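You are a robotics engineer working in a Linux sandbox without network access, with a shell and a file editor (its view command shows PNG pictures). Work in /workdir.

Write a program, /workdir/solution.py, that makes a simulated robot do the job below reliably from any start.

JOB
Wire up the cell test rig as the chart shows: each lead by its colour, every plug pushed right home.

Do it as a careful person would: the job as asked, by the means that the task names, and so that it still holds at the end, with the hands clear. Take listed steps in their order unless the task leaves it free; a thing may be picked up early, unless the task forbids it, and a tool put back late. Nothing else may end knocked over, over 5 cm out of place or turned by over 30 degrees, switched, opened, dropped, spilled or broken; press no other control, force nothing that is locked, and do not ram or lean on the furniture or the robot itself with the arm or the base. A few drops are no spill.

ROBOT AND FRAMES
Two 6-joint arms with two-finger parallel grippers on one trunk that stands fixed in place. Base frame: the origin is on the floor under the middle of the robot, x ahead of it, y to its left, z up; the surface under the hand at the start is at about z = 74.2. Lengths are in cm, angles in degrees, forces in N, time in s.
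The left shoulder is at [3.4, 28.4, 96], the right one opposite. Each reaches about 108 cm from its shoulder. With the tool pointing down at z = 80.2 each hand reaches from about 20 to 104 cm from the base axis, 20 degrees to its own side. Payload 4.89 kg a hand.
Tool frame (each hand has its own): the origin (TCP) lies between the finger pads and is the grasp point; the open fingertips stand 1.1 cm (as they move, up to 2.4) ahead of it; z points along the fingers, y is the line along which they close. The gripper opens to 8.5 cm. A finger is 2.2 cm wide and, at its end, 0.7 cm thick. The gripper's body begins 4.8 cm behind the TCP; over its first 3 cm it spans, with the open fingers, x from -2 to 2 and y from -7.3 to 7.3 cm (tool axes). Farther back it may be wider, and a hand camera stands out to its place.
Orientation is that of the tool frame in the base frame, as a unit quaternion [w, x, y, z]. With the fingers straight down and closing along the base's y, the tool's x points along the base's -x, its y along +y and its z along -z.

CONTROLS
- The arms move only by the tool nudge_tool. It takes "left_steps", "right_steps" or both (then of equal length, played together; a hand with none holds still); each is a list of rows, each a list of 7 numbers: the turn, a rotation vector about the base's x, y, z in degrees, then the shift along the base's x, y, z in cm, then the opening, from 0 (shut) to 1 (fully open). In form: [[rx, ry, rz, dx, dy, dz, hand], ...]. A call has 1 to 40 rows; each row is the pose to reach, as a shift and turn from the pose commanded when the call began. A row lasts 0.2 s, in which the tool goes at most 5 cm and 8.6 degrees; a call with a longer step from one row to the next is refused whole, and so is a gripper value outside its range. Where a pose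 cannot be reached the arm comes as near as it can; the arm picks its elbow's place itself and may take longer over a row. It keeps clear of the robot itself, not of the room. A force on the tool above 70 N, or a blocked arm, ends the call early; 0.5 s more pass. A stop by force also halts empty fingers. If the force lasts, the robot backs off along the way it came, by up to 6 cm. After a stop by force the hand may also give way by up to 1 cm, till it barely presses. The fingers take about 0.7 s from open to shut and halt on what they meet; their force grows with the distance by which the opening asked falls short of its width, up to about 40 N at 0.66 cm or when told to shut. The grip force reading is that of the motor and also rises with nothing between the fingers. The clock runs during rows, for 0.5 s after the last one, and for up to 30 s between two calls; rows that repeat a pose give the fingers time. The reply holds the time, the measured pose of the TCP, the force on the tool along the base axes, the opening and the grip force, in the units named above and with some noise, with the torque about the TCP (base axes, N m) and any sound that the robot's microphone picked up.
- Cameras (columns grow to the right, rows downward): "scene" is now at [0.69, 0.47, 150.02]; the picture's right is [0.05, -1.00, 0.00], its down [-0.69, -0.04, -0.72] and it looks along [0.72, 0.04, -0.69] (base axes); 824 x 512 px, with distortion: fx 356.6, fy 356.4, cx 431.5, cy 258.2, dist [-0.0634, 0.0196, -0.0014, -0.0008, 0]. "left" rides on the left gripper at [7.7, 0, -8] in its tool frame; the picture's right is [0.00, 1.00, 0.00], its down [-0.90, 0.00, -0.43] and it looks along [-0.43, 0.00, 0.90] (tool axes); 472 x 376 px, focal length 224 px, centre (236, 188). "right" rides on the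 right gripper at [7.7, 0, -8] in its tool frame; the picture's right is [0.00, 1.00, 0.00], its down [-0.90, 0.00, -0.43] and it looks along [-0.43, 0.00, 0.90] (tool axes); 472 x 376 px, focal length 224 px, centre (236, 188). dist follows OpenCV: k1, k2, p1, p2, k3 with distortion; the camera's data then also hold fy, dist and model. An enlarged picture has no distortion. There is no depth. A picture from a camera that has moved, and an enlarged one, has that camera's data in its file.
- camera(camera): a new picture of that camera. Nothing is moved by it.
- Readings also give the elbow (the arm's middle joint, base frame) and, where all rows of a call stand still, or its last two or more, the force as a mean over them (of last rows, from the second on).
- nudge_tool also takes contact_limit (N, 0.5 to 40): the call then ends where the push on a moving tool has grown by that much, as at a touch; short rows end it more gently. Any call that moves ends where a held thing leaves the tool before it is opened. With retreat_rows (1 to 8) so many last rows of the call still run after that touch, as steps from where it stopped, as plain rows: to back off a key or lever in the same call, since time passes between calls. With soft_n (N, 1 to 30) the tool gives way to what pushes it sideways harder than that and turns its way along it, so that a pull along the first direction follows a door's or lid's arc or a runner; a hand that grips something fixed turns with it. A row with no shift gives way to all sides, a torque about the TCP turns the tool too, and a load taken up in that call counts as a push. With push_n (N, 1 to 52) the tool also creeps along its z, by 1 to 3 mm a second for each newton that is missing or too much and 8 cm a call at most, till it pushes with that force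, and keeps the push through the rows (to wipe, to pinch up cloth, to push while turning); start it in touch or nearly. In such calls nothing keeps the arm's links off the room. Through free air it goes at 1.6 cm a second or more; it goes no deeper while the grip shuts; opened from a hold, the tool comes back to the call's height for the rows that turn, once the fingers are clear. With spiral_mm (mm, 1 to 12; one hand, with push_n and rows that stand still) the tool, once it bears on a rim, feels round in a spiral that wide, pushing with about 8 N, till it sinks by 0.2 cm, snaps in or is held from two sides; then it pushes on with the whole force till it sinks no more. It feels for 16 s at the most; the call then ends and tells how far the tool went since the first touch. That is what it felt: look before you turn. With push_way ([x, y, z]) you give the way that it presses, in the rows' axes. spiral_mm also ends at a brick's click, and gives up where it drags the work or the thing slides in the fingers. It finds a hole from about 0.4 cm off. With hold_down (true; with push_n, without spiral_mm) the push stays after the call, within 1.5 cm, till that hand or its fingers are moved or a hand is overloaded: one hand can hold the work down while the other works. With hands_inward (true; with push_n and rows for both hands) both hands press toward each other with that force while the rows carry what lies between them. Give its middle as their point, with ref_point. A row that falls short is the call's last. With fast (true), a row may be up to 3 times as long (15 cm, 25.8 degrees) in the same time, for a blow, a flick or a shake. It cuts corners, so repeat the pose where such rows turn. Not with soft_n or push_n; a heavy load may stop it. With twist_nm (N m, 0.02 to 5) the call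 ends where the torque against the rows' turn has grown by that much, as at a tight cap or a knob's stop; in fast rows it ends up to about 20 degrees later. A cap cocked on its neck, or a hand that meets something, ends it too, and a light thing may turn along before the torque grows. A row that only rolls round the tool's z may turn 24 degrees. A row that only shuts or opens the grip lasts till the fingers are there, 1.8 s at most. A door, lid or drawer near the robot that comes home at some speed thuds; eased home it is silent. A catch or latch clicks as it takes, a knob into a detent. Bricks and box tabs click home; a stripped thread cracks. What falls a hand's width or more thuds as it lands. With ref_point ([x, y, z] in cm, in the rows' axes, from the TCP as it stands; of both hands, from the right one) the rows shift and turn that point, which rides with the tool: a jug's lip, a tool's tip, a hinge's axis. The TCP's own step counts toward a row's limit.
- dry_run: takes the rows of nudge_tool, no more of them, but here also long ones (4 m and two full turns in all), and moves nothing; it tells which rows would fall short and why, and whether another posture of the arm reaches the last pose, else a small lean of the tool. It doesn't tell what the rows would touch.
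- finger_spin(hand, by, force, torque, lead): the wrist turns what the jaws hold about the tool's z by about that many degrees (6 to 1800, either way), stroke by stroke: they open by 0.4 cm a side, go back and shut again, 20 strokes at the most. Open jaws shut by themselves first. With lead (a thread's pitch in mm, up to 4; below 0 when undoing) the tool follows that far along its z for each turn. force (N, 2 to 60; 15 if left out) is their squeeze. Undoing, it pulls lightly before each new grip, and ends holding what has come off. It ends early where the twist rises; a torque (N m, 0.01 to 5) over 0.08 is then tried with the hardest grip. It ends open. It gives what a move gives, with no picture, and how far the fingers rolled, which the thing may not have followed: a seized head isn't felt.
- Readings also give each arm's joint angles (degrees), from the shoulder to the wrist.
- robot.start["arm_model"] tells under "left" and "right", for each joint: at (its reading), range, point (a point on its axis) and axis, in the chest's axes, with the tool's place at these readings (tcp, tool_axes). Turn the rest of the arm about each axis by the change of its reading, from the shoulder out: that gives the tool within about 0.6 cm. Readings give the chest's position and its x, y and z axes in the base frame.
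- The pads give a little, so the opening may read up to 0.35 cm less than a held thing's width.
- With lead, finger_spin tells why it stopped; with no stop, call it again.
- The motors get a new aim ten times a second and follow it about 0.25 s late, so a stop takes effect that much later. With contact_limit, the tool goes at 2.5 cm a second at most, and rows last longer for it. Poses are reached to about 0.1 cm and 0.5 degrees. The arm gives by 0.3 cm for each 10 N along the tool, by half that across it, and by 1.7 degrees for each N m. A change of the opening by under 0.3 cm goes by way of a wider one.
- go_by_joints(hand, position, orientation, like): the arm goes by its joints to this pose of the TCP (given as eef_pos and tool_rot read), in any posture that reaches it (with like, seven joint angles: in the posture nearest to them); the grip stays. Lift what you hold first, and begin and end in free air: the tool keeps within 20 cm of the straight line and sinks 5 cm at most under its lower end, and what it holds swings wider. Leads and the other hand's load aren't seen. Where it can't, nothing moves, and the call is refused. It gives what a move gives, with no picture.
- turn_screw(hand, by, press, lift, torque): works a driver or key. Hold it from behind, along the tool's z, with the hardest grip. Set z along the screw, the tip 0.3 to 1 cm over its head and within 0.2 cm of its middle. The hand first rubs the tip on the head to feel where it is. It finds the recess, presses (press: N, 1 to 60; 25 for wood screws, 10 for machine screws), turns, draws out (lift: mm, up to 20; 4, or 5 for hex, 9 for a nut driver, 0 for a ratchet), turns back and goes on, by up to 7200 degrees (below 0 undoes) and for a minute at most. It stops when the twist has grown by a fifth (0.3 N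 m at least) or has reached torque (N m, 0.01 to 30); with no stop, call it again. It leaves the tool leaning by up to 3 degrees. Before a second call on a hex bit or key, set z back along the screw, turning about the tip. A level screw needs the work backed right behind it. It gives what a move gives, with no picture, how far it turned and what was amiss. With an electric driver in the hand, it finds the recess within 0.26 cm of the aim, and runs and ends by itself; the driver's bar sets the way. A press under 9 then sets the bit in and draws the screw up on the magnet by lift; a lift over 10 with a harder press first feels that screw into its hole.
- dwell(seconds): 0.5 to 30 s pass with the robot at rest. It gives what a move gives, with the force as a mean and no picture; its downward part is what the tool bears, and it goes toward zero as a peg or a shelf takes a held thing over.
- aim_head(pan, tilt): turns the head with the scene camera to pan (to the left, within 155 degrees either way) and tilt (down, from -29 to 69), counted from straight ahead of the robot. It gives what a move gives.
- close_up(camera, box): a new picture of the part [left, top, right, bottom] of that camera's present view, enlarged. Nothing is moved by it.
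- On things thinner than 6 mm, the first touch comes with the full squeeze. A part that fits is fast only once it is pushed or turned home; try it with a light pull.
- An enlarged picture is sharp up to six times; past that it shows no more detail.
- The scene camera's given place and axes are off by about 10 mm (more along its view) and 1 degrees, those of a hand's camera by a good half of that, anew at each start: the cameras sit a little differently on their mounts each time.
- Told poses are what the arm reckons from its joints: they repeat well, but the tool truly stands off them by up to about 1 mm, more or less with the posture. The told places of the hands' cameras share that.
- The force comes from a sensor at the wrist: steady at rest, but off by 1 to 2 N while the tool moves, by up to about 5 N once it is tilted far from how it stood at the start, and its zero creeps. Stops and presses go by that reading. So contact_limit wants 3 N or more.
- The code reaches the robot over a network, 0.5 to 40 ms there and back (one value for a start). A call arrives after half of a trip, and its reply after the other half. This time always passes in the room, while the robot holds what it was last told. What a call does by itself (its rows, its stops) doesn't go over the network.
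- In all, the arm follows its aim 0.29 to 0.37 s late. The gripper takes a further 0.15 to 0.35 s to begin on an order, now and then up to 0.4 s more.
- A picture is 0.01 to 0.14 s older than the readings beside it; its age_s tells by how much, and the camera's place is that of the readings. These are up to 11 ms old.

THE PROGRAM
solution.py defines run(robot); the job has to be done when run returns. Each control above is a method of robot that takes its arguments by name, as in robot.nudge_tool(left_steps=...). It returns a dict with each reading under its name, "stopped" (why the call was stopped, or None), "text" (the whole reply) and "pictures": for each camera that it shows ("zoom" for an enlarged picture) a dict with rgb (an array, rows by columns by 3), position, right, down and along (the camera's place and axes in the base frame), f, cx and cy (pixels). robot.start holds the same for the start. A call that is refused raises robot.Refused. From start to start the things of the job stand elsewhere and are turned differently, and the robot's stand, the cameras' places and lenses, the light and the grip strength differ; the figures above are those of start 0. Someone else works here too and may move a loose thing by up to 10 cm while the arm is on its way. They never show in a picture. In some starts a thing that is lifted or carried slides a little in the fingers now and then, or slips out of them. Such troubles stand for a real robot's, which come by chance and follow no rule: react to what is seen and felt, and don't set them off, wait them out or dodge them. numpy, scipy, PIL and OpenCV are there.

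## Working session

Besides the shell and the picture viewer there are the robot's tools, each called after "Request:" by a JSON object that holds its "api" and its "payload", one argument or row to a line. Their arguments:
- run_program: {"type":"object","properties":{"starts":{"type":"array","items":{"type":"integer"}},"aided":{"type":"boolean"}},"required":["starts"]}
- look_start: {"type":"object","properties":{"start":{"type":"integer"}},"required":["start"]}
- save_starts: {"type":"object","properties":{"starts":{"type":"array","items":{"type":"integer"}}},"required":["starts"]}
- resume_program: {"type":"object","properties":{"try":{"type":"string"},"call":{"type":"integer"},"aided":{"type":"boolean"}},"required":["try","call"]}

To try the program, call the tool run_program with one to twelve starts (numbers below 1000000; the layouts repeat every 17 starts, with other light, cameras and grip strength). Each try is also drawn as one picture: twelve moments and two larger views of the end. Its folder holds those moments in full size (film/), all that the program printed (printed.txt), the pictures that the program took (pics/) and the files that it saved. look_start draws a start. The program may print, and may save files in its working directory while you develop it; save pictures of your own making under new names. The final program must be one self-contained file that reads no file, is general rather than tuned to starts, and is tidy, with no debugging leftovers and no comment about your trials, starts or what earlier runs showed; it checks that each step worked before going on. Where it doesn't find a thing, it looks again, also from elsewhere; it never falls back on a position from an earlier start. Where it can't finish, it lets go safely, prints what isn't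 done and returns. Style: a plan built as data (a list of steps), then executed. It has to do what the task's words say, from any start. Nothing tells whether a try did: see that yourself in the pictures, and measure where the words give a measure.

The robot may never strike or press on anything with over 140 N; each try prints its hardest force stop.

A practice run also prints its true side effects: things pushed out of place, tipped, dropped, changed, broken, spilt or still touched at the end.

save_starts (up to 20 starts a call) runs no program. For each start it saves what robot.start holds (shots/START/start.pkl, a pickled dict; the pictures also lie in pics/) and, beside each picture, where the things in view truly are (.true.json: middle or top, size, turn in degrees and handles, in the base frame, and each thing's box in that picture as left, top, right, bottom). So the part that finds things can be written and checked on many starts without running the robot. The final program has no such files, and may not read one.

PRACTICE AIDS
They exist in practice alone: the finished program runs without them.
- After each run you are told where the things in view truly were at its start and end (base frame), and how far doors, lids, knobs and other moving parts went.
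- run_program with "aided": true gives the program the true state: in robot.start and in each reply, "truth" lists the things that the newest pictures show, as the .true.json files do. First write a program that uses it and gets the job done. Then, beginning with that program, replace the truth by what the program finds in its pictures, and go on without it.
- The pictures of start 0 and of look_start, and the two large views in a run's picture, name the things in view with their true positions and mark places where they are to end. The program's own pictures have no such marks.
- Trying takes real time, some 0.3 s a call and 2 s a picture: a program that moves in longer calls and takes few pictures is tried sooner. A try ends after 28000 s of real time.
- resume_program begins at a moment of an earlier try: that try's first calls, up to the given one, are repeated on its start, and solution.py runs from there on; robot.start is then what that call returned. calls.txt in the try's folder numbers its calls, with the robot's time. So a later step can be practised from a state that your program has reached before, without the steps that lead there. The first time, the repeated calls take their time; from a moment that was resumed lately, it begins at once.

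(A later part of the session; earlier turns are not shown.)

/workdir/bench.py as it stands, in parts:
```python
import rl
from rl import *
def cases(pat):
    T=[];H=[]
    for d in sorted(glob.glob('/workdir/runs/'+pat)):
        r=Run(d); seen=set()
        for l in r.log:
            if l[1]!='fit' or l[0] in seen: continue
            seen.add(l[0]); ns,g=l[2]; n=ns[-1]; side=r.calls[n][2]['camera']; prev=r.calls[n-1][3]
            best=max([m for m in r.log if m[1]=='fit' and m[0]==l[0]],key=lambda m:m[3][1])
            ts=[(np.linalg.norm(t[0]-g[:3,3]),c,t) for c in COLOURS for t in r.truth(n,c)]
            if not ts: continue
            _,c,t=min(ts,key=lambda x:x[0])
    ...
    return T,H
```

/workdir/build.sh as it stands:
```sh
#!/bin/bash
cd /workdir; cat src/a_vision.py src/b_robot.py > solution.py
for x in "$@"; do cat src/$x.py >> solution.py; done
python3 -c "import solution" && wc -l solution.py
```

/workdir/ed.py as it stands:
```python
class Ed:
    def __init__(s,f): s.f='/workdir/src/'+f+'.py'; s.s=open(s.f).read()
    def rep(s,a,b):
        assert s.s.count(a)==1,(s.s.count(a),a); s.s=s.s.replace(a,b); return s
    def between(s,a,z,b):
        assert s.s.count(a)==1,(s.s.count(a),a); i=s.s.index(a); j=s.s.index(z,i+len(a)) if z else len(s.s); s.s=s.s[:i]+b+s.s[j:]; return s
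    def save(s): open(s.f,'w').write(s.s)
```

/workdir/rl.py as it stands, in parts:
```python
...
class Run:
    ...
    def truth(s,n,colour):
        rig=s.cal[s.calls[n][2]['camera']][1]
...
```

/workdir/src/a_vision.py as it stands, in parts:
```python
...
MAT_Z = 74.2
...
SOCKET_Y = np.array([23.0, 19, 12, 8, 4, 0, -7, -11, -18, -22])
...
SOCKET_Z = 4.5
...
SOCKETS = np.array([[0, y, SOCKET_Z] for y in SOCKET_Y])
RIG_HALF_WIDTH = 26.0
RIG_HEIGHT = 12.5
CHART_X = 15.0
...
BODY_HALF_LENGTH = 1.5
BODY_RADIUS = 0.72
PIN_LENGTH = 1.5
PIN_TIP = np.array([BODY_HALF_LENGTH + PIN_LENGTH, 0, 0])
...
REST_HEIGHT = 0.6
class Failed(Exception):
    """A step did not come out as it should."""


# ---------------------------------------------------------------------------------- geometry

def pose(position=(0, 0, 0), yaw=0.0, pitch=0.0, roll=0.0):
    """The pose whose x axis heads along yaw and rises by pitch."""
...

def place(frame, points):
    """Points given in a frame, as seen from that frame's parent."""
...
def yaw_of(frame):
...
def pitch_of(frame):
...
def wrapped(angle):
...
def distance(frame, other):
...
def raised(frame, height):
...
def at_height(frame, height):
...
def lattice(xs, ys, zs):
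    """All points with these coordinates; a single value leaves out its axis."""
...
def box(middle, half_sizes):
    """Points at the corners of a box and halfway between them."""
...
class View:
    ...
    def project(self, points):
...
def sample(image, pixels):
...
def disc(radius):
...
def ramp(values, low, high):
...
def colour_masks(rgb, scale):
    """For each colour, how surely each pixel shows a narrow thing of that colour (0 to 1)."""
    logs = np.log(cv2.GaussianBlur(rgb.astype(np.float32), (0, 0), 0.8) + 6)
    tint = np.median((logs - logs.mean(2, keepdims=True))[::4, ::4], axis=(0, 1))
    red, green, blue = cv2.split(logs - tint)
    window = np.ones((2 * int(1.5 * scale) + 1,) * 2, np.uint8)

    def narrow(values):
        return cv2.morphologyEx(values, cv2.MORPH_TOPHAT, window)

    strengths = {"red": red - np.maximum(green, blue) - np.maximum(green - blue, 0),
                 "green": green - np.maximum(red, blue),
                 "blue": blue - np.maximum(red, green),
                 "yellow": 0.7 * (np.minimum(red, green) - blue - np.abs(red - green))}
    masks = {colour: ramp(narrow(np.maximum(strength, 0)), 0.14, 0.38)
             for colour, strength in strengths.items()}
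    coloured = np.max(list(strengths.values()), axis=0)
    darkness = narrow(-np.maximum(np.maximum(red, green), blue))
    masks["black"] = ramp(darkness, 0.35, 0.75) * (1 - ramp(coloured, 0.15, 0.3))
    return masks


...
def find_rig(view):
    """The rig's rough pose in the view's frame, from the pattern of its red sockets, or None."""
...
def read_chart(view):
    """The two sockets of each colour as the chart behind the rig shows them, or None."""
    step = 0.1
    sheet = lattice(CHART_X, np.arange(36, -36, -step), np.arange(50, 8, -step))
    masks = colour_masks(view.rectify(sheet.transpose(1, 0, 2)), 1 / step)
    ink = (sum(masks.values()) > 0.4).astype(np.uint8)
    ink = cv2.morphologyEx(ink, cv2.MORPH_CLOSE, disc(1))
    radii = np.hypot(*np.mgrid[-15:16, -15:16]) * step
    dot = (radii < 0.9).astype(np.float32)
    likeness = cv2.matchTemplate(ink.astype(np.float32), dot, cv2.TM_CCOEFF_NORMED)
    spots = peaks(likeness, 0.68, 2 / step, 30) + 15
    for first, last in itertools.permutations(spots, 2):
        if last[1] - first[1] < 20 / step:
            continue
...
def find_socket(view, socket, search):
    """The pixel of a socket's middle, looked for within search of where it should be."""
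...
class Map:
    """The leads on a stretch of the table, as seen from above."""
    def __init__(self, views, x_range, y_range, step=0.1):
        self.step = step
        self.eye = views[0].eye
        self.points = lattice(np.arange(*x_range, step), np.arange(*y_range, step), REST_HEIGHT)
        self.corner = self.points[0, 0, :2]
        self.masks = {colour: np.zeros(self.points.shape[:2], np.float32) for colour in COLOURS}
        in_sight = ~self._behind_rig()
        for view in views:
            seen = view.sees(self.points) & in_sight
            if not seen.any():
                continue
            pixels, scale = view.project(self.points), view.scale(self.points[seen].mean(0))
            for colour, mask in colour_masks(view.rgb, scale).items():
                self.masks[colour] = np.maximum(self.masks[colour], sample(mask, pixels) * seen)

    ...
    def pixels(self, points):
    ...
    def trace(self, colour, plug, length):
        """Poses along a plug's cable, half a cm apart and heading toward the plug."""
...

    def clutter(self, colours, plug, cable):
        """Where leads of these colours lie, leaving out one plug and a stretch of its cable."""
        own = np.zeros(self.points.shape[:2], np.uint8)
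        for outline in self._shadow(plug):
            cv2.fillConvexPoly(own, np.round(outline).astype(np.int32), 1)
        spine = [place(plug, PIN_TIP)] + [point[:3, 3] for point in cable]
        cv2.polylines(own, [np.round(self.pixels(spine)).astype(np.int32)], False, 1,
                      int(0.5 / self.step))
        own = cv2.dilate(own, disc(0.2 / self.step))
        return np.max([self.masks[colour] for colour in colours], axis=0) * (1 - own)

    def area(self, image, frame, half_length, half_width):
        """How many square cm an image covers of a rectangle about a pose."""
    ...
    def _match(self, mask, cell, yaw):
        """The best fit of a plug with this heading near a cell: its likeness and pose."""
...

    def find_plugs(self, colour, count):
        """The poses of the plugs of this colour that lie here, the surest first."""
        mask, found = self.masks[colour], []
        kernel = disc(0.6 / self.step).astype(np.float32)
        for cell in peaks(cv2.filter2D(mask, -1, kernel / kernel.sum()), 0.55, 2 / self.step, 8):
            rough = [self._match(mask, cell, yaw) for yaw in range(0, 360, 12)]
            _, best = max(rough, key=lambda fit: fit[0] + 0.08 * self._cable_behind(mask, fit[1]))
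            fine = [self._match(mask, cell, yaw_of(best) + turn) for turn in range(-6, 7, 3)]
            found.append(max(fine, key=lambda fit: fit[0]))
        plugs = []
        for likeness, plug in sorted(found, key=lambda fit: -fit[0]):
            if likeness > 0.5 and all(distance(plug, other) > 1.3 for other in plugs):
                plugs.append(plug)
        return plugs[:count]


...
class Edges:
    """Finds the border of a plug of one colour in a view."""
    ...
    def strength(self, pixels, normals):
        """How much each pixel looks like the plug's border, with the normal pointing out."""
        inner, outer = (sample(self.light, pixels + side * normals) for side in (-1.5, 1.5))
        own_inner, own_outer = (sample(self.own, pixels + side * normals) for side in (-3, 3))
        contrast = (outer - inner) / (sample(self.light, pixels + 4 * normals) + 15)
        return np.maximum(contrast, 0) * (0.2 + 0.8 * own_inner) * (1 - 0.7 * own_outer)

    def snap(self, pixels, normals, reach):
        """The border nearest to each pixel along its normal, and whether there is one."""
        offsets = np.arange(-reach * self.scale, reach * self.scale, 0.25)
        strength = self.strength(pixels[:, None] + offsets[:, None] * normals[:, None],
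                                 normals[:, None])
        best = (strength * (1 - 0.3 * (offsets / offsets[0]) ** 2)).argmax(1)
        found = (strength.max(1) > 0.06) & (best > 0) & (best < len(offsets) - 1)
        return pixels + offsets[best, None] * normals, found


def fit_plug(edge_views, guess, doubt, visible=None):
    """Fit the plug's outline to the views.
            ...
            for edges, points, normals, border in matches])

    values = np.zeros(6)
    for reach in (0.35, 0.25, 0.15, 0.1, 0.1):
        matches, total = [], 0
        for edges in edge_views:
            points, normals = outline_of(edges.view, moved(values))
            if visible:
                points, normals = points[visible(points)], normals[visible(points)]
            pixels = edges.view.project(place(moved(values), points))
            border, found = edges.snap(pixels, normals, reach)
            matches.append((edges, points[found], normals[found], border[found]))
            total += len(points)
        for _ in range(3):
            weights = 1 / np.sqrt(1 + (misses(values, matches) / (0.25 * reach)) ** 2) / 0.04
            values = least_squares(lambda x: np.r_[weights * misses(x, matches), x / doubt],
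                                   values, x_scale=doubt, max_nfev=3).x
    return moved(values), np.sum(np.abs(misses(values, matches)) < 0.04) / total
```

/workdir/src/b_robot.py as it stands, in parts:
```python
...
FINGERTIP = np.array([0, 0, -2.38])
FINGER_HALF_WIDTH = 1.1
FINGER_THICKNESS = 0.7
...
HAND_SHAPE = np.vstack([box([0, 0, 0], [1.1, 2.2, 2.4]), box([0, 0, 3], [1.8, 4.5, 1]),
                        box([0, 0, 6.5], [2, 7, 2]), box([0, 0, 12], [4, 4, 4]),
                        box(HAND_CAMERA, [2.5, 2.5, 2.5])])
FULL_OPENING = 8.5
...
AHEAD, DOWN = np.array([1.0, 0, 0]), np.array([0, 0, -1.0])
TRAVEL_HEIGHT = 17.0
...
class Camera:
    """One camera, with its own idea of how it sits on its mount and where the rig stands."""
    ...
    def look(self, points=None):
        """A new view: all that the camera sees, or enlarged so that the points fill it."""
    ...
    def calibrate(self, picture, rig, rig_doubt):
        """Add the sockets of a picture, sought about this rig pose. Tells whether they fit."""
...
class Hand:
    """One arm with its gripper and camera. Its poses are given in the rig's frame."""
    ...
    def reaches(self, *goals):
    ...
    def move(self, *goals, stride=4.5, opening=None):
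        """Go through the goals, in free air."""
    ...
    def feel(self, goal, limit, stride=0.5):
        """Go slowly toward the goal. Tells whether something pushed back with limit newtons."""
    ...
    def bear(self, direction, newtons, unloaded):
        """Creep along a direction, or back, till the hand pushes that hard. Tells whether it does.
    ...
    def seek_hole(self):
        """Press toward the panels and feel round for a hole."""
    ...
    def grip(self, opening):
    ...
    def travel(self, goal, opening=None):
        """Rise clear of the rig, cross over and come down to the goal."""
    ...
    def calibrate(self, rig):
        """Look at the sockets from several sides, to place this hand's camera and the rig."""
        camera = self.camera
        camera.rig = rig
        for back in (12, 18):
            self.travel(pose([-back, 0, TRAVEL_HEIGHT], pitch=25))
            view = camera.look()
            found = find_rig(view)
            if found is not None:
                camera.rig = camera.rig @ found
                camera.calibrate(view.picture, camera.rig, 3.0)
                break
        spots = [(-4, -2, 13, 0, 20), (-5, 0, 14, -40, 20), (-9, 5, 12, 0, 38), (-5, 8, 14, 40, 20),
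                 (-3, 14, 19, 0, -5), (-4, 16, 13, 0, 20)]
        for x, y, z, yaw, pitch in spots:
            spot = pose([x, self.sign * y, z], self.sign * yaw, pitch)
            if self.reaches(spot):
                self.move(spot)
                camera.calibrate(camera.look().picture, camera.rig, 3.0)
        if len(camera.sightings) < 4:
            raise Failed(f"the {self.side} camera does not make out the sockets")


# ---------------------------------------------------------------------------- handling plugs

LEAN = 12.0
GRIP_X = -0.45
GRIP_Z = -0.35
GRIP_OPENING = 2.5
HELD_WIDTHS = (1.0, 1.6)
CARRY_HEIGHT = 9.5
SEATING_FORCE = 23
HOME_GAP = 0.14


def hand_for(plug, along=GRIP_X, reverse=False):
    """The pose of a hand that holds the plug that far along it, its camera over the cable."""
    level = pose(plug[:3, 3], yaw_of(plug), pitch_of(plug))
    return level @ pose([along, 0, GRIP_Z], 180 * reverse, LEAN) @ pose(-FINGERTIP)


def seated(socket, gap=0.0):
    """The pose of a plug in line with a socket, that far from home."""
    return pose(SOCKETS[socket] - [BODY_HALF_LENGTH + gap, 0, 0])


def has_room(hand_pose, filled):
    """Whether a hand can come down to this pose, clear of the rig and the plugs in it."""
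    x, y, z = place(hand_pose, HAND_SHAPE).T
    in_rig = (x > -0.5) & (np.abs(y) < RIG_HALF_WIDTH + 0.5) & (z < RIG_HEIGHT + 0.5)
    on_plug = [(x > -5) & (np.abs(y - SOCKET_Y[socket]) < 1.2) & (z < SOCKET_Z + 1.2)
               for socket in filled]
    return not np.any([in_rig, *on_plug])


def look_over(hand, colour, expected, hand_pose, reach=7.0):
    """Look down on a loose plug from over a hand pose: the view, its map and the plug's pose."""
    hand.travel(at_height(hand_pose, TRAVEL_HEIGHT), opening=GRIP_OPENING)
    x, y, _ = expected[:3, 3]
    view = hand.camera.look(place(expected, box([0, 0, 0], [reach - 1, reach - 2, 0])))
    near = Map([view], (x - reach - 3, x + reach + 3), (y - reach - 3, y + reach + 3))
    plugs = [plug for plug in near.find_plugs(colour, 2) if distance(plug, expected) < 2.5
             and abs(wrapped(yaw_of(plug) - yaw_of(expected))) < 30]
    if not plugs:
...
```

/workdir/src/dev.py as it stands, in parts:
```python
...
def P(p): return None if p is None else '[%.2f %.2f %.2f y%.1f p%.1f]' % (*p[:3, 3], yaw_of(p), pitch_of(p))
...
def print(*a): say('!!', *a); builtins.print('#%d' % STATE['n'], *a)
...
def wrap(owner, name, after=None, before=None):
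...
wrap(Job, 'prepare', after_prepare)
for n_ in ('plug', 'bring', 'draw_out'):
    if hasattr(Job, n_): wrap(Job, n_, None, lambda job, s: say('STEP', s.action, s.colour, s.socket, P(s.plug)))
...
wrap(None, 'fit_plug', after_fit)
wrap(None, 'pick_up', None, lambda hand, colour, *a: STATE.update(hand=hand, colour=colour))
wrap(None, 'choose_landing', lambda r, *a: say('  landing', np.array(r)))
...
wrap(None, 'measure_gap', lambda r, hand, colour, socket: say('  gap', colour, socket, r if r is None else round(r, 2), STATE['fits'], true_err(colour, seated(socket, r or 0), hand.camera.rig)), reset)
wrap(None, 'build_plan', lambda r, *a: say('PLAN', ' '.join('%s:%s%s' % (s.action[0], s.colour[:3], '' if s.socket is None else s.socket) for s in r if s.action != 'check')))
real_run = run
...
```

```bash
cd /workdir && python3 - <<'E'
from ed import Ed
e=Ed('a_vision')
e.rep('''    """A step did not come out as it should."""
''','''    """A step did not come out as it should."""


class Blocked(Failed):
    """The fingers cannot get at a plug where it lies."""
''')
e.rep('''    """For each colour, how surely each pixel shows a narrow thing of that colour (0 to 1)."""
''','''    """For each colour, how surely each pixel shows a narrow thing of that colour (0 to 1).

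    "black" takes in deep shadows. "cable" holds all colours, but of black only what is darker
    than any shadow.
    """
''')
e.rep('''    masks["black"] = ramp(darkness''','''    masks["cable"] = np.max([*masks.values(), ramp(darkness, 1.0, 1.3)], axis=0)
    masks["black"] = ramp(darkness''')
e.rep("sum(masks.values())","sum(masks[colour] for colour in COLOURS)")
e.rep("        self.masks = {colour: np.zeros(self.points.shape[:2], np.float32) for colour in COLOURS}\n","        self.masks = dict.fromkeys((*COLOURS, \"cable\"), np.zeros(self.points.shape[:2], np.float32))\n")
e.rep('''    def clutter(self, colours, plug, cable):
        """Where leads of these colours lie, leaving out one plug and a stretch of its cable."""''','''    def clutter(self, plug, cable):
        """Where leads lie, leaving out one plug and a stretch of its cable."""''')
e.rep('''        own = cv2.dilate(own, disc(0.2 / self.step))
        return np.max([self.masks[colour] for colour in colours], axis=0) * (1 - own)
''','''        elsewhere = 1 - cv2.dilate(own, disc(0.2 / self.step))
        black_plugs = cv2.morphologyEx(self.masks["black"] * elsewhere, cv2.MORPH_OPEN,
                                       disc(0.5 / self.step))
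        return np.maximum(self.masks["cable"] * elsewhere, black_plugs)

    def others(self, colour):
        """Where the leads of all other colours lie."""
        return np.max([self.masks[other] for other in COLOURS if other != colour], axis=0)
''')
e.between('''        """How much each pixel looks like the plug's border''','''    def snap''','''        """How much each pixel looks like the plug's border, which is sharper than a shadow's."""
        deep, inner, outer, far = (sample(self.light, pixels + offset * normals)
                                   for offset in (-4.5, -1.5, 1.5, 4.5))
        own_inner, own_outer = (sample(self.own, pixels + offset * normals) for offset in (-3, 3))
        step = outer - inner - np.maximum(np.minimum(inner - deep, far - outer), 0)
        return np.maximum(step, 0) / (far + 15) * (0.2 + 0.8 * own_inner) * (1 - 0.3 * own_outer)

''')
e.s+='''

def best_fit(edge_views, guesses, doubt, visible=None):
    """The first good fit from one of the guesses, or else the best of them all."""
    fits = []
    for guess in guesses:
        fits.append(fit_plug(edge_views, guess, np.array(doubt), visible))
        if fits[-1][1] > 0.8:
            break
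    return max(fits, key=lambda fit: fit[1])
'''
e.rep('''                points, normals = points[visible(points)], normals[visible(points)]
''','''                chosen = visible(place(rolled, points))
                points, normals = points[chosen], normals[chosen]
''')
e.save()

e=Ed('b_robot')
e.between('''        for back in (12, 18):''','''        spots = [(-4''','''        for x, y in ((-12, 0), (-18, 0), (-16, 5), (-16, -5)):
            self.travel(pose([x, y, TRAVEL_HEIGHT], pitch=25))
            view = camera.look()
            found = find_rig(view)
            if found is not None and camera.calibrate(view.picture, rig @ found, 3.0):
                break
        else:
            raise Failed(f"the {self.side} camera does not see the rig")
''')
e.between('''# ---------------------------------------------------------------------------- handling plugs''',None,'''# ---------------------------------------------------------------------------- handling plugs

LEAN = 12.0
GRIP_X = -0.45
GRIP_Z = -0.35
GRIP_OPENING = 2.5
SLIDE_OPENING = 2.0
PLUG_WIDTHS = (1.0, 1.6)
CABLE_WIDTHS = (0.08, 0.8)
CARRY_HEIGHT = 9.5
SEATING_FORCE = 23
HOME_GAP = 0.14


def hand_for(plug, along=GRIP_X):
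    """The pose of a hand that holds the plug that far along it, its camera over the cable."""
    return plug @ pose([along, 0, GRIP_Z], pitch=LEAN) @ pose(-FINGERTIP)


def pinch_for(spot, turn):
    """The pose of an upright hand, turned by so much, that pinches a cable on the table."""
    return at_height(spot @ pose(yaw=turn), -FINGERTIP[2])


def seated(socket, gap=0.0):
    """The pose of a plug in line with a socket, that far from home."""
    return pose(SOCKETS[socket] - [BODY_HALF_LENGTH + gap, 0, 0])


def has_room(hand_pose, filled):
    """Whether a hand can come down to this pose, clear of the rig and the plugs in it."""
    x, y, z = place(hand_pose, HAND_SHAPE).T
    in_rig = (x > -0.5) & (np.abs(y) < RIG_HALF_WIDTH + 0.5) & (z < RIG_HEIGHT + 0.5)
    on_plug = [(x > -5) & (np.abs(y - SOCKET_Y[socket]) < 1.2) & (z < SOCKET_Z + 1.2)
               for socket in filled]
    return not np.any([in_rig, *on_plug])


def drawn_back(hand_pose, x):
    """A hand's pose, taken straight back from the rig until it is no nearer than x."""
    return pose([min(0, x - hand_pose[0, 3]), 0, 0]) @ hand_pose


def check_hold(hand, widths):
    if not widths[0] < hand.width < widths[1]:
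        raise Failed(f"the fingers are {hand.width} cm apart, so they do not hold it properly")


def look_down(hand, hand_pose, spot):
    """A view and a map of what lies round a spot, from high over a hand pose."""
    hand.travel(at_height(hand_pose, TRAVEL_HEIGHT), opening=GRIP_OPENING)
    view = hand.camera.look(place(spot, box([0, 0, 0], [6, 5, 0])))
    x, y, _ = spot[:3, 3]
    return view, Map([view], (x - 10, x + 10), (y - 10, y + 10))


def choose_landing(near, colour, plug, filled):
    """Where along a plug, and how far open, the fingers come down best, and what they meet."""
    clutter = near.clutter(plug, near.trace(colour, plug, 4))
    places = [(GRIP_X, GRIP_OPENING), (GRIP_X, SLIDE_OPENING), (4.5, 0.2)]
    places += [(along, SLIDE_OPENING if abs(along) < 3.1 else 1.3)
               for along in np.arange(-4.2, 4.3, 0.7)]
    options = []
    for along, opening in places:
        covered = near.area(clutter, plug @ pose([along, 0, 0]), FINGER_HALF_WIDTH + 0.2,
                            opening / 2 + FINGER_THICKNESS + 0.1)
        if along == GRIP_X or has_room(hand_for(plug, along), filled):
            effort = 0.06 * abs(along - GRIP_X) + 0.15 * (GRIP_OPENING - opening)
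            options.append((covered + effort, along, opening, covered))
    return min(options)[1:]


def land(hand, landing, opening):
    """Lower the open fingers until they barely touch the table."""
    hand.move(raised(landing, 5), opening=opening)
    hand.move(raised(landing, 2), stride=1.5)
    unloaded = hand.force
    if hand.feel(raised(landing, -0.25), 6) and hand.pose[2, 3] > landing[2, 3] + 0.35:
        raise Failed("the fingers came down on something")
    if (hand.force - unloaded)[2] > 1:
        hand.bear(DOWN, 0, unloaded)


def shut_and_lift(hand, widths):
    """Grip and lift, and make sure that something of the right width is held."""
    hand.grip(0)
    check_hold(hand, widths)
    hand.move(at_height(hand.pose, CARRY_HEIGHT), stride=1.5)
    check_hold(hand, widths)


def pick_up(hand, colour, expected, filled, wary):
    """Take a loose plug and lift it. Gives its pose in the hand."""
    high, near = look_down(hand, hand_for(expected), expected)
    seen = [plug for plug in near.find_plugs(colour) if distance(plug, expected) < 2.5
            and abs(wrapped(yaw_of(plug) - yaw_of(expected))) < 30]
    if not seen:
        raise Failed("the plug is not where it was seen")
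    hand.move(raised(hand_for(seen[0]), 5.5))
    low = hand.camera.look(place(seen[0], box([0, 0, 0], [4, 2.5, 1])))
    shifts = [[0, 0.4, 0], [0, -0.4, 0], [0.5, 0, 0], [-0.3, 0, 0.6]]
    plug, share = best_fit([Edges(view, colour, expected[:3, 3]) for view in (high, low)],
                           [seen[0], expected] + [seen[0] @ pose(shift) for shift in shifts],
                           [0.4, 0.3, 0.3, 4, 4, 8])
    if share < 0.42:
        raise Failed("the plug is not seen clearly")
    resting = pose([*plug[:2, 3], REST_HEIGHT], yaw_of(plug))
    along, opening, covered = choose_landing(near, colour, resting, filled)
    if covered > 0.4 and wary:
        raise Blocked("another lead lies too close to the plug")
    if plug[2, 3] > REST_HEIGHT + 0.35:
        resting = raised(pose(plug[:3, 3], yaw_of(plug), np.clip(pitch_of(plug), -15, 10)), -0.2)
    landing = hand_for(resting, along)
    land(hand, landing, opening)
    if along != GRIP_X:
        # Sliding along the plug pushes aside what lies across it.
        grasp = raised(hand_for(resting), hand.pose[2, 3] - landing[2, 3])
        hand.move(raised(hand.pose, 0.1), opening=SLIDE_OPENING)
        hand.feel(raised(grasp, 0.1), 15)
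        hand.feel(grasp, 15)
    held = np.linalg.inv(hand.pose) @ plug
    shut_and_lift(hand, PLUG_WIDTHS)
    return held


def pinch_cable(hand, colour, spot, turn):
    """Take a cable where it passes a spot, and lift it."""
    _, near = look_down(hand, pinch_for(spot, turn), spot)
    spot = max((spot @ pose([0, aside, 0]) for aside in np.arange(-1, 1.01, 0.1)),
               key=lambda spot: near.area(near.masks[colour], spot, 1, 0.25))
    if near.area(near.masks[colour], spot, 1, 0.25) < 0.3:
        raise Failed("the cable is not where it was seen")
    land(hand, pinch_for(spot, turn), 1.5)
    shut_and_lift(hand, CABLE_WIDTHS)


def lay_down(hand):
    """Lower what the hand holds onto the table, let go and rise."""
    lowest = place(hand.pose, box(FINGERTIP, [FINGER_HALF_WIDTH, 0, 0]))[:, 2].min()
    hand.feel(raised(hand.pose, 0.15 - lowest), 5)
    hand.grip(GRIP_OPENING)
    hand.move(raised(hand.pose, 4), stride=1.5)


def measure_held(hand, colour, held):
    """The pose of the plug in the hand as its camera shows it; it may have slid since held."""
    check_hold(hand, PLUG_WIDTHS)
    expected = hand.pose @ pose(held[:3, 3] * [1, 0, 1], 0, pitch_of(held))
    view = hand.camera.look(place(expected, box([0, 0, 0], [3.2, 1.5, 0.8])))
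    roll = np.degrees(np.arccos(np.clip(hand.width / 2 / BODY_RADIUS, 0.9, 1)))
    guesses = [expected @ pose([slide, 0, 0], pitch=pitch, roll=turn) for pitch in (0, 12, -12)
               for slide in (0, 0.5, -0.5, 1, -1) for turn in {roll, -roll}]
    plug, share = best_fit([Edges(view, colour, expected[:3, 3])], guesses,
                           [0.4, 0.05, 0.2, 1.5, 6, 8],
                           lambda points: np.abs(points[:, 1]) < hand.width / 2 - 0.1)
    if share < 0.55:
        raise Failed("the plug is not seen clearly in the fingers")
    held = np.linalg.inv(hand.pose) @ plug
    return pose(held[:3, 3], yaw_of(held), pitch_of(held))


def insert(hand, colour, socket, held):
    """Carry the held plug to its socket, push it home and let go."""
    def hand_at(gap):
        return seated(socket, gap) @ np.linalg.inv(held)

    def has_entered():
        return place(hand.pose @ held, PIN_TIP)[0] > 0.5

    hand.move(drawn_back(hand.pose, -7), at_height(hand_at(6), CARRY_HEIGHT),
              at_height(hand_at(4), CARRY_HEIGHT), stride=2)
    if hand.feel(hand_at(PIN_LENGTH + 1.5), 9):
        raise Failed("something is in the way before the socket")
    for _ in range(3):
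        held = measure_held(hand, colour, held)
        fingers_ahead = place(hand_at(0), FINGERTIP + [FINGER_HALF_WIDTH, 0, 0])[0]
        if fingers_ahead > -0.3 or not 6 < pitch_of(hand_at(0)) < 32:
            raise Failed("the plug has slid too far in the fingers")
        hand.move(hand_at(PIN_LENGTH + 0.5), stride=1)
        unloaded = hand.force
        hand.feel(hand_at(0.4), 7, stride=0.25)
        if not has_entered():
            hand.seek_hole()
        check_hold(hand, PLUG_WIDTHS)
        if has_entered():
            press_home(hand, unloaded)
            return
        hand.move(hand_at(PIN_LENGTH + 1.5), stride=1)
    raise Failed("the pin does not find the hole")


def press_home(hand, unloaded):
    """Push the plug that the hand holds in a socket, ease off, let go and rise."""
    hand.bear(AHEAD, SEATING_FORCE, unloaded)
    hand.bear(AHEAD, 7, unloaded)
    hand.grip(GRIP_OPENING)
    hand.move(pose([-0.8, 0, 3]) @ hand.pose, stride=1)


def measure_gap(hand, colour, socket):
    """How far the plug in a socket stands out from home; None if the socket is empty."""
    for yaw in (0, 25, -25):
        hand.travel(at_height(hand_for(seated(socket, 0.5) @ pose(yaw=yaw)), TRAVEL_HEIGHT),
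                    opening=GRIP_OPENING)
        view = hand.camera.look(place(seated(socket, 1), box([0, 0, 0], [3.5, 2.5, 1])))
        edges = Edges(view, colour, SOCKETS[socket])
        guesses = [seated(socket, gap) @ pose(roll=roll) for gap in (0, 0.5, 1) for roll in (0, 30)]
        plug, share = best_fit([edges], guesses, [0.4, 0.1, 0.04, 2, 1, 10],
                               lambda points: points[:, 0] < 0.3)
        body = view.project(place(plug, lattice([-1.2, -0.8, -0.4], [-0.3, 0.3], 0)))
        if share > 0.5 and sample(edges.own, body).mean() > 0.4:
            return -plug[0, 3] - BODY_HALF_LENGTH
        if find_socket(view, socket, 0.4) is not None:
            return None
    raise Failed(f"socket {socket + 1} is not seen clearly")


def see_home(hand, colour, socket):
    """Tells whether a socket holds its plug, pushing that again if it stands out."""
    for _ in range(3):
        gap = measure_gap(hand, colour, socket)
        if gap is None or gap < HOME_GAP:
            return gap is not None
        grasp = hand_for(seated(socket, gap), GRIP_X - 0.3)
        hand.move(raised(grasp, 2), stride=2)
        unloaded = hand.force
        hand.feel(grasp, 5)
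        hand.grip(0)
        press_home(hand, unloaded)
    raise Failed(f"the plug in socket {socket + 1} does not go home")


# ---------------------------------------------------------------------------------- planning

Step = namedtuple("Step", "action colour socket plug", defaults=(None, None))
FAR = 20.0
LANE_X = -36.0
TETHER = 32.0


def cable_from(socket, other):
    """Points under the cable of a lead that is plugged in, from one socket to its middle."""
    share = np.linspace(0, 1, 30)[:, None]
    y, middle = SOCKET_Y[socket], (SOCKET_Y[socket] + SOCKET_Y[other]) / 2
    return ((1 - share) ** 2 * [0, y] + 2 * share * (1 - share) * [-19, y]
            + share ** 2 * [-19, middle])


def is_far(plugs, sockets):
    """Whether a lead lies so far to one side that it has to be brought over first."""
    offsets = np.array([plug[1, 3] for plug in plugs]) - SOCKET_Y[sockets].mean()
    return all(offsets > FAR) or all(offsets < -FAR)


def order_plugs(chart, filled, loose, bench):
    """Steps that put in the loose plugs, so ordered that no cable comes to lie on one of them."""
    plugs = [(colour, plug) for colour in chart
             for plug in sorted(loose[colour], key=lambda plug: -plug[1, 3])]
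    far = {colour for colour, sockets in chart.items()
           if filled.isdisjoint(sockets) and is_far(loose[colour], sockets)}
    cables = {a: cable_from(a, b) for pair in chart.values() for a, b in (pair, pair[::-1])}
    buries = {(socket, i): np.exp(-np.sum((cable - plug[:2, 3]) ** 2, 1).min() / 2.4 ** 2)
              for socket, cable in cables.items() for i, (_, plug) in enumerate(plugs)}
    leads = {colour: np.minimum(bench.masks[colour], bench.masks["cable"]) for colour in COLOURS}
    crowds = {(other, i): min(0.3 * bench.area(leads[other], plug, 2, 2), 0.5) * (other != colour)
              for other in COLOURS for i, (colour, plug) in enumerate(plugs)}

    def moves(left, sockets):
        """What can come next: the plugs taken, the sockets used, the steps and their cost."""
        for colour in chart:
            own = sorted(i for i in left if plugs[i][0] == colour)
            free = [socket for socket in chart[colour] if socket in sockets]
            if colour in far and own:
                handle = min(own, key=lambda i: sum(crowds[other, i] for other in COLOURS)
                             + 0.01 * abs(plugs[i][1][1, 3] - SOCKET_Y[free[0]]))
                steps = [Step("bring", colour, None, plugs[handle][1])]
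                steps += [Step("plug", colour, socket, plugs[i][1]) for i, socket in zip(own, free)]
                yield set(own), set(free), steps, 0.05 * len(left)
                continue
            for i, socket in itertools.product(own, free):
                way = ((plugs[i][1][1, 3] - SOCKET_Y[socket]) / FAR) ** 2
                crossed = len(own) == 2 and own.index(i) != free.index(socket)
                yield {i}, {socket}, [Step("plug", colour, socket, plugs[i][1])], way + 0.6 * crossed

    def harm(taken, used, left):
        """What a move costs in plugs that it buries, and in leads that had better go first."""
        total = 0.0
        for colour in {plugs[i][0] for i in left}:
            risks = [max(buries[socket, i] for socket in used)
                     for i in left if plugs[i][0] == colour]
            total += min(risks) + 0.2 * max(risks) if colour in far else sum(risks)
            total += min(crowds[colour, i] for i in taken)
        return total

    @functools.lru_cache(None)
    def best(left, sockets):
        options = []
        for taken, used, steps, cost in moves(left, sockets):
            later, rest = best(left - taken, sockets - used)
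            options.append((cost + harm(taken, used, left - taken) + later, steps + rest))
        return min(options, key=lambda option: option[0], default=(0.0, []))

    return best(frozenset(range(len(plugs))), frozenset(cables) - filled)[1]


def resting_places(bench, colour, wanted):
    """Poses near the wanted one to lay a plug at, those clear of other leads first."""
    others = bench.others(colour)
    shifts = lattice(np.arange(-6, 7, 2), np.arange(-20, 21, 2), 0).reshape(-1, 3)
    return sorted((pose(shift) @ wanted for shift in shifts),
                  key=lambda spot: bench.area(others, spot, 4.5, 4) + 0.15 * distance(spot, wanted))


def pull_goals(bench, colour, plug, spot, anchors):
    """Where to pull a spot of a cable so that its plug ends in the open, the best first."""
    others, slack = bench.others(colour), distance(plug, spot)

    def trouble(goal):
        x, y, _ = plug[:3, 3] - goal[:3, 3]
        rest = pose(goal[:3, 3], np.degrees(np.arctan2(y, x))) @ pose([slack, 0, 0])
        excess = [rest[0, 3] + 11, LANE_X - 6 - goal[0, 3], (6 - distance(rest, plug)) / 2]
        excess += [2 * (distance(goal, anchor) + slack - TETHER) for anchor in anchors]
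        turn = abs(wrapped(yaw_of(goal) - yaw_of(spot)))
        return bench.area(others, rest, 3, 3) + np.maximum(excess, 0).sum() + turn / 100

    return sorted((spot @ pose(yaw=turn) @ pose([-length, 0, 0])
                   for turn in range(-80, 81, 20) for length in (7, 10, 14)), key=trouble)


# ----------------------------------------------------------------------------------- the job

MOST_FAILURES = 12
MOST_PLANS = 80


class Job:
    """What is known of the bench, and the actions that the steps of a plan name."""

    def __init__(self, robot):
        self.robot = robot
        self.head = Camera(robot, "scene")
        self.hands = [Hand(robot, "left"), Hand(robot, "right")]
        self.chart = None
        self.bench = None
        self.loose = {}
        self.filled = set()
        self.checked = set()
        self.failures = Counter()
        self.setbacks = 0
        self.remedies = []

    def park(self, but=None):
        for hand in self.hands:
            if hand is not but:
                hand.park()

    def nearest_hands(self, y):
        """Both hands, first the one on whose side this place along the rig is."""
        return self.hands if place(self.head.rig, [0, y, 0])[1] > 0 else self.hands[::-1]

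    def hand_to_look(self, y):
        hand = self.nearest_hands(y)[0]
        self.park(but=hand)
        return hand

    def can_work(self, hand, hand_pose):
        return has_room(hand_pose, self.filled) and hand.reaches(
            at_height(hand_pose, TRAVEL_HEIGHT), pose([1, 0, 0]) @ hand_pose)

    def open_sockets(self, colour):
        return [socket for socket in self.chart[colour] if socket not in self.filled]

    def prepare(self):
        """Find the rig, read the chart and calibrate the three cameras."""
        self.park()
        head = self.head
        for pan, tilt in ((0, 45), (0, 38), (15, 42), (-15, 42)):
            self.robot.aim_head(pan=pan, tilt=tilt)
            head.rig = pose([0, 0, MAT_Z], pan)
            head.look()
            overview = head.look(box([86, 0, SOCKET_Z], [18, 36, 0]))
            found = find_rig(overview)
            if found is not None:
                head.rig = head.rig @ found
                self.chart = read_chart(head.look(box([CHART_X, 0, 27], [0, 32, 17])))
            if self.chart:
                break
        else:
            raise Failed("the rig and its chart are not seen")
        rough = head.rig
        for hand in self.hands:
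            hand.calibrate(rough)
            hand.park()
        head.rig = self.hands[0].camera.rig
        if not head.calibrate(overview.picture, rough, 0.001):
            raise Failed("the head camera does not make out the sockets")

    def survey(self):
        """Map the bench and find the plugs that are still loose."""
        self.park()
        views = [self.head.look([[14, -4 * side, 0], [-48, -4 * side, 0], [14, 58 * side, 0],
                                 [-28, 50 * side, 0]]) for side in (1, -1)]
        self.bench = Map(views, (-50, 18), (-60, 60))
        self.loose = {colour: self.bench.find_plugs(colour)[:len(self.open_sockets(colour))]
                      for colour in COLOURS}

    def plug(self, step):
        """Put a plug into its socket, or nearer to it if no one hand reaches both."""
        able = [hand for hand in self.nearest_hands(SOCKET_Y[step.socket])
                if self.can_work(hand, hand_for(step.plug))]
        if not able:
            raise Blocked("no hand can get at the plug")
        beyond = hand_for(seated(step.socket, -1.5))
        hand = next((hand for hand in able if hand.reaches(beyond)), None)
        if hand is None:
            self.tow(able[0], step.colour, step.plug)
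            return
        held = pick_up(hand, step.colour, step.plug, self.filled, wary=self.setbacks < 2)
        insert(hand, step.colour, step.socket, held)
        self.filled.add(step.socket)
        self.confirm(hand, step)

    def bring(self, step):
        """Take a lead that lies far to one side over to its sockets, by either plug."""
        for plug in sorted(self.loose[step.colour], key=lambda plug: distance(plug, step.plug)):
            for hand in self.nearest_hands(plug[1, 3]):
                if self.can_work(hand, hand_for(plug)):
                    self.tow(hand, step.colour, plug)
                    return
        raise Blocked("no hand can get at either plug")

    def tow(self, hand, colour, plug):
        """Carry a plug round the other leads and lay it before its sockets."""
        sockets = self.open_sockets(colour)
        middle = SOCKET_Y[sockets].mean()
        whole_lead = len(sockets) == 2 and abs(middle - plug[1, 3]) > FAR
        side = np.sign(middle - plug[1, 3]) if whole_lead else 0
        wanted = pose([-25 if whole_lead else -14, middle + 6 * side, REST_HEIGHT], 45 * side)
        goals = map(hand_for, resting_places(self.bench, colour, wanted))
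        goal = next((goal for goal in goals if self.can_work(hand, goal)), None)
        if goal is None:
            raise Failed("there is no place to lay the plug")
        pick_up(hand, colour, plug, self.filled, wary=self.setbacks < 2)
        lane = [pose([LANE_X, y, CARRY_HEIGHT], 90 * side, LEAN)
                for y in (plug[1, 3] + 12 * side, goal[1, 3] - 5 * side) if whole_lead]
        hand.move(drawn_back(hand.pose, -7), *lane, at_height(goal, CARRY_HEIGHT), stride=2.5)
        check_hold(hand, PLUG_WIDTHS)
        lay_down(hand)

    def draw_out(self, step):
        """Pinch a plug's cable where it lies free, and pull the plug into the open."""
        cable = self.bench.trace(step.colour, step.plug, 11)
        clutter = self.bench.clutter(step.plug, cable)
        spots = sorted(cable[3:-2:2], key=lambda spot: self.bench.area(clutter, spot, 2, 2)
                       + 0.05 * distance(spot, step.plug))
        anchors = [seated(socket) for socket in self.filled & set(self.chart[step.colour])]
        for spot, turn, hand in itertools.product(spots, (0, 180),
                                                  self.nearest_hands(step.plug[1, 3])):
            if not self.can_work(hand, pinch_for(spot, turn)):
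                continue
            for goal in pull_goals(self.bench, step.colour, step.plug, spot, anchors)[:8]:
                if self.can_work(hand, pinch_for(goal, turn)):
                    pinch_cable(hand, step.colour, spot, turn)
                    hand.feel(at_height(pinch_for(goal, turn), CARRY_HEIGHT - 1), 5)
                    lay_down(hand)
                    return
        raise Failed("no hand can get at the cable")

    def search(self, step):
        """Look with the hands' cameras for a plug that the head camera does not see."""
        for socket in self.open_sockets(step.colour):
            if see_home(self.hand_to_look(SOCKET_Y[socket]), step.colour, socket):
                self.filled.add(socket)
                return
        for y, x in itertools.product((38, 20, 0, -20, -38), (-8, -28)):
            hand, lookout = self.hand_to_look(y), pose([x, y, TRAVEL_HEIGHT + 3])
            if not hand.reaches(lookout):
                continue
            hand.travel(lookout, opening=FULL_OPENING)
            near = Map([hand.camera.look()], (x - 14, x + 10), (y - 16, y + 16))
            for plug in near.find_plugs(step.colour):
                if all(distance(plug, known) > 2 for known in self.loose[step.colour]):
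                    if self.can_work(hand, hand_for(plug)):
                        self.tow(hand, step.colour, plug)
                    else:
                        self.park()
                        self.draw_out(step._replace(plug=plug))
                    return
        raise Failed("a plug is nowhere to be seen")

    def confirm(self, hand, step):
        if not see_home(hand, step.colour, step.socket):
            self.filled.discard(step.socket)
            raise Failed(f"socket {step.socket + 1} is empty")

    def check(self, step):
        """Look at a socket once more, now that no cable is to be moved again."""
        self.confirm(self.hand_to_look(SOCKET_Y[step.socket]), step)
        self.checked.add(step.socket)

    def let_go(self):
        """Lay down whatever a hand still carries, and take the hands away."""
        for hand in self.hands:
            if hand.opening == 0 and hand.width > CABLE_WIDTHS[0] and hand.pose[2, 3] > SOCKET_Z:
                facing_rig = abs(yaw_of(hand.pose)) < 45
                hand.move(drawn_back(hand.pose, -11 if facing_rig else -18), stride=2)
                lay_down(hand)
            elif hand.opening == 0:
                hand.grip(GRIP_OPENING)
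        self.park()

    def build_plan(self):
        """The steps that are left, for the leads that have not been given up."""
        chart = {colour: sockets for colour, sockets in self.chart.items()
                 if self.failures[colour] < MOST_FAILURES}
        searches = [Step("search", colour) for colour in chart
                    if len(self.loose[colour]) < len(self.open_sockets(colour))]
        checks = [Step("check", colour, socket) for colour in chart for socket in chart[colour]
                  if socket not in self.checked]
        return (self.remedies + order_plugs(chart, self.filled, self.loose, self.bench)
                + searches + sorted(checks, key=lambda step: step.socket))

    def lies_as_planned(self, step, tolerance):
        return any(np.allclose(plug, step.plug, atol=tolerance) for plug in self.loose[step.colour])

    def still_fits(self, steps):
        if steps[0].action == "check":
            return all(step.socket in self.filled for step in steps)
        return all(self.lies_as_planned(step, 0.3) for step in steps if step.plug is not None)

    def recover(self, step, trouble):
        """Clear the hands and look again; a plug that cannot be taken is to be drawn out."""
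        print(f"{step.action}, {step.colour} lead: {trouble}")
        self.failures[step.colour] += 4 if step.action == "search" else 1
        self.setbacks += 1
        self.let_go()
        self.survey()
        stuck = isinstance(trouble, Blocked) or self.setbacks > 1
        if stuck and step.action in ("plug", "bring") and self.lies_as_planned(step, 2):
            plug = min(self.loose[step.colour], key=lambda plug: distance(plug, step.plug))
            self.remedies = [Step("draw_out", step.colour, None, plug)]

    def execute(self, plan):
        """Carry out the steps of a plan for as long as they work and fit what is seen."""
        self.remedies = []
        for number, step in enumerate(plan):
            if not self.still_fits(plan[number:]):
                return
            if step.action != "check":
                self.checked.clear()
            try:
                getattr(self, step.action)(step)
            except (Failed, self.robot.Refused) as trouble:
                self.recover(step, trouble)
                return
            if step.action != "draw_out":
                self.setbacks = 0
            if step.action != "check":
                self.survey()

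    def work(self):
        self.prepare()
        self.survey()
        for _ in range(MOST_PLANS):
            plan = self.build_plan()
            if not plan:
                return
            self.execute(plan)

    def report(self):
        undone = [f"the {colour} plug in socket {socket + 1} from the left"
                  for colour, sockets in (self.chart or {}).items()
                  for socket in sockets if socket not in self.checked]
        if self.chart and not undone:
            return "All ten plugs are home."
        return "Not done, or not confirmed: " + (", ".join(undone) or "all the leads") + "."


def run(robot):
    job = Job(robot)
    for stage in (job.work, job.let_go):
        try:
            stage()
        except (Failed, robot.Refused) as trouble:
            print(f"Cannot go on: {trouble}")
    print(job.report())
''')
e.save()
e=Ed('a_vision')
e.rep("def find_plugs(self, colour, count):","def find_plugs(self, colour):").rep("return plugs[:count]","return plugs")
e.rep('''        plugs = []
        for likeness, plug in sorted(found, key=lambda fit: -fit[0]):
            if likeness > 0.5 and all(distance(plug, other) > 1.3 for other in plugs):
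''','''        found = [(likeness + 0.015 * len(self.trace(colour, plug, 6)), plug)
                 for likeness, plug in found if likeness > 0.45]
        plugs = []
        for _, plug in sorted(found, key=lambda fit: -fit[0]):
            if all(distance(plug, other) > 1.3 for other in plugs):
''').save()
e=Ed('dev')
e.rep("('plug', 'bring', 'draw_out')","('plug', 'bring', 'draw_out', 'search')").rep("wrap(None, 'build_plan'","wrap(Job, 'build_plan'").rep("lambda hand, colour, *a: STATE.update","lambda hand, colour, *a, **k: STATE.update").save()
E
./build.sh dev
cat > t3.py <<'E'
# survey candidates against truth, in-hand fits, planner timing
from bench import *
import time,sys
pat=sys.argv[1]
T,H=cases(pat); out=[]
for d,n,c,v,g,t,w in H:
    p,s=fit_plug([Edges(v,c,g[:3,3])],g,np.array([.4,.05,.2,1.5,6,8]),lambda P:np.abs(P[:,1])<w/2-.1); out.append([*(place(p,[.15,0,0])-t[0]),s])
out=np.array(out); print('held',out.mean(0),out.std(0),np.abs(out).max(0),out[:,3].min())
for d in sorted(glob.glob('/workdir/runs/'+pat)):
    r=Run(d); tr=[];fa=[]; chart=[l for l in r.log if l[1]=='chart'][0][3]
    for k,l in enumerate([l for l in r.log if l[1]=='survey'][::3]):
        m=Map([r.view(n) for n in l[2]],(-50,18),(-60,60)); loose={}
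        for c in COLOURS:
            ts=[t[0] for n in l[2] for t in r.truth(n,c) if t[0][2]<3]; ps=m.find_plugs(c); loose[c]=ps[:2]
            for p in ps:
                cell=np.round(m.pixels(p[:3,3])[::-1]).astype(int).clip(0,np.array(m.points.shape[:2])-1); s=m._match(m.masks[c],cell,yaw_of(p))[0]; n=len(m.trace(c,p,6))
                ok=any(np.linalg.norm((t-p[:3,3])[:2])<1 for t in ts)
                (tr if ok else fa).append((round(float(s+.015*n),2),n,c,int(p[0,3]),int(p[1,3])))
            for t in ts:
                if not any(np.linalg.norm((t-p[:3,3])[:2])<1 for p in ps): print('MISS',d,l[0],c,t)
        if k==0:
            t0=time.time(); pl=order_plugs(chart,set(),loose,m); print(d[-11:],' '.join('%s:%s%s'%(s.action[0],s.colour[:3],s.socket) for s in pl),round(time.time()-t0,1))
    print('   true',sorted(tr)[:3],'\n   false',sorted(fa)[-3:])
E
timeout 550 python3 t3.py '009_*'
```

```text
1374 solution.py
held [-0.01  0.02  0.01  0.97] [0.09 0.03 0.06 0.03] [0.28 0.08 0.18 1.  ] 0.8888888888888888
009_start10 p:gre1 p:gre2 p:red5 p:red6 p:bla4 b:bluNone p:blu0 p:blu3 p:bla9 b:yelNone p:yel7 p:yel8 0.1
   true [(1.03, 13, 'black', -7, 9), (1.04, 13, 'black', -7, 9), (1.09, 13, 'black', -7, 9)] 
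   false [(0.74, 13, 'black', -24, 61), (0.75, 13, 'black', -24, 61), (0.75, 13, 'black', -24, 61)]
009_start12 p:red6 p:bla9 p:bla4 p:gre1 p:gre2 p:red5 b:yelNone p:yel7 p:yel8 b:bluNone p:blu0 p:blu3 0.0
   true [(0.9, 13, 'black', -6, 9), (0.96, 13, 'black', -15, -7), (1.05, 13, 'red', -8, -13)] 
   false [(1.08, 13, 'blue', -10, -30), (1.1, 13, 'blue', -8, -37), (1.11, 13, 'blue', -10, -30)]
/009_start3 p:red5 p:red6 p:bla9 p:bla4 b:yelNone p:yel7 p:yel8 p:gre1 p:gre2 b:bluNone p:blu0 p:blu3 0.1
   true [(0.54, 1, 'green', -11, 1), (1.05, 9, 'green', -15, 13), (1.06, 13, 'black', -7, 10)] 
   false [(0.67, 13, 'black', 8, 61), (0.68, 13, 'red', -3, 0), (0.69, 13, 'red', -3, 0)]
/009_start4 p:red6 p:gre2 p:gre1 p:bla9 p:bla4 p:red5 b:yelNone p:yel7 p:yel8 b:bluNone p:blu0 p:blu3 0.1
   true [(1.05, 13, 'black', -14, 9), (1.08, 13, 'black', -7, -8), (1.09, 13, 'black', -7, -8)] 
   false [(1.1, 13, 'blue', -10, -37), (1.1, 13, 'blue', -10, -37), (1.1, 13, 'blue', -10, -37)]
/009_start7 p:red5 p:bla9 p:bla4 p:gre1 p:gre2 p:red6 b:yelNone p:yel7 p:yel8 b:bluNone p:blu0 p:blu3 0.1
   true [(1.04, 13, 'red', -13, -15), (1.06, 13, 'red', -14, -14), (1.07, 13, 'red', -17, -7)] 
   false [(0.81, 13, 'black', -29, 61), (0.97, 13, 'red', -19, -8), (1.02, 13, 'red', -14, -14)]
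/009_start8 p:bla4 p:red5 p:red6 p:bla9 p:gre2 p:gre1 b:yelNone p:yel7 p:yel8 b:bluNone p:blu0 p:blu3 0.1
   true [(1.03, 13, 'red', -16, -16), (1.06, 13, 'blue', -27, -11), (1.07, 13, 'blue', 1, -41)] 
   false [(0.68, 13, 'red', -2, 0), (1.02, 13, 'red', -17, -15), (1.06, 13, 'blue', 0, -41)]
```

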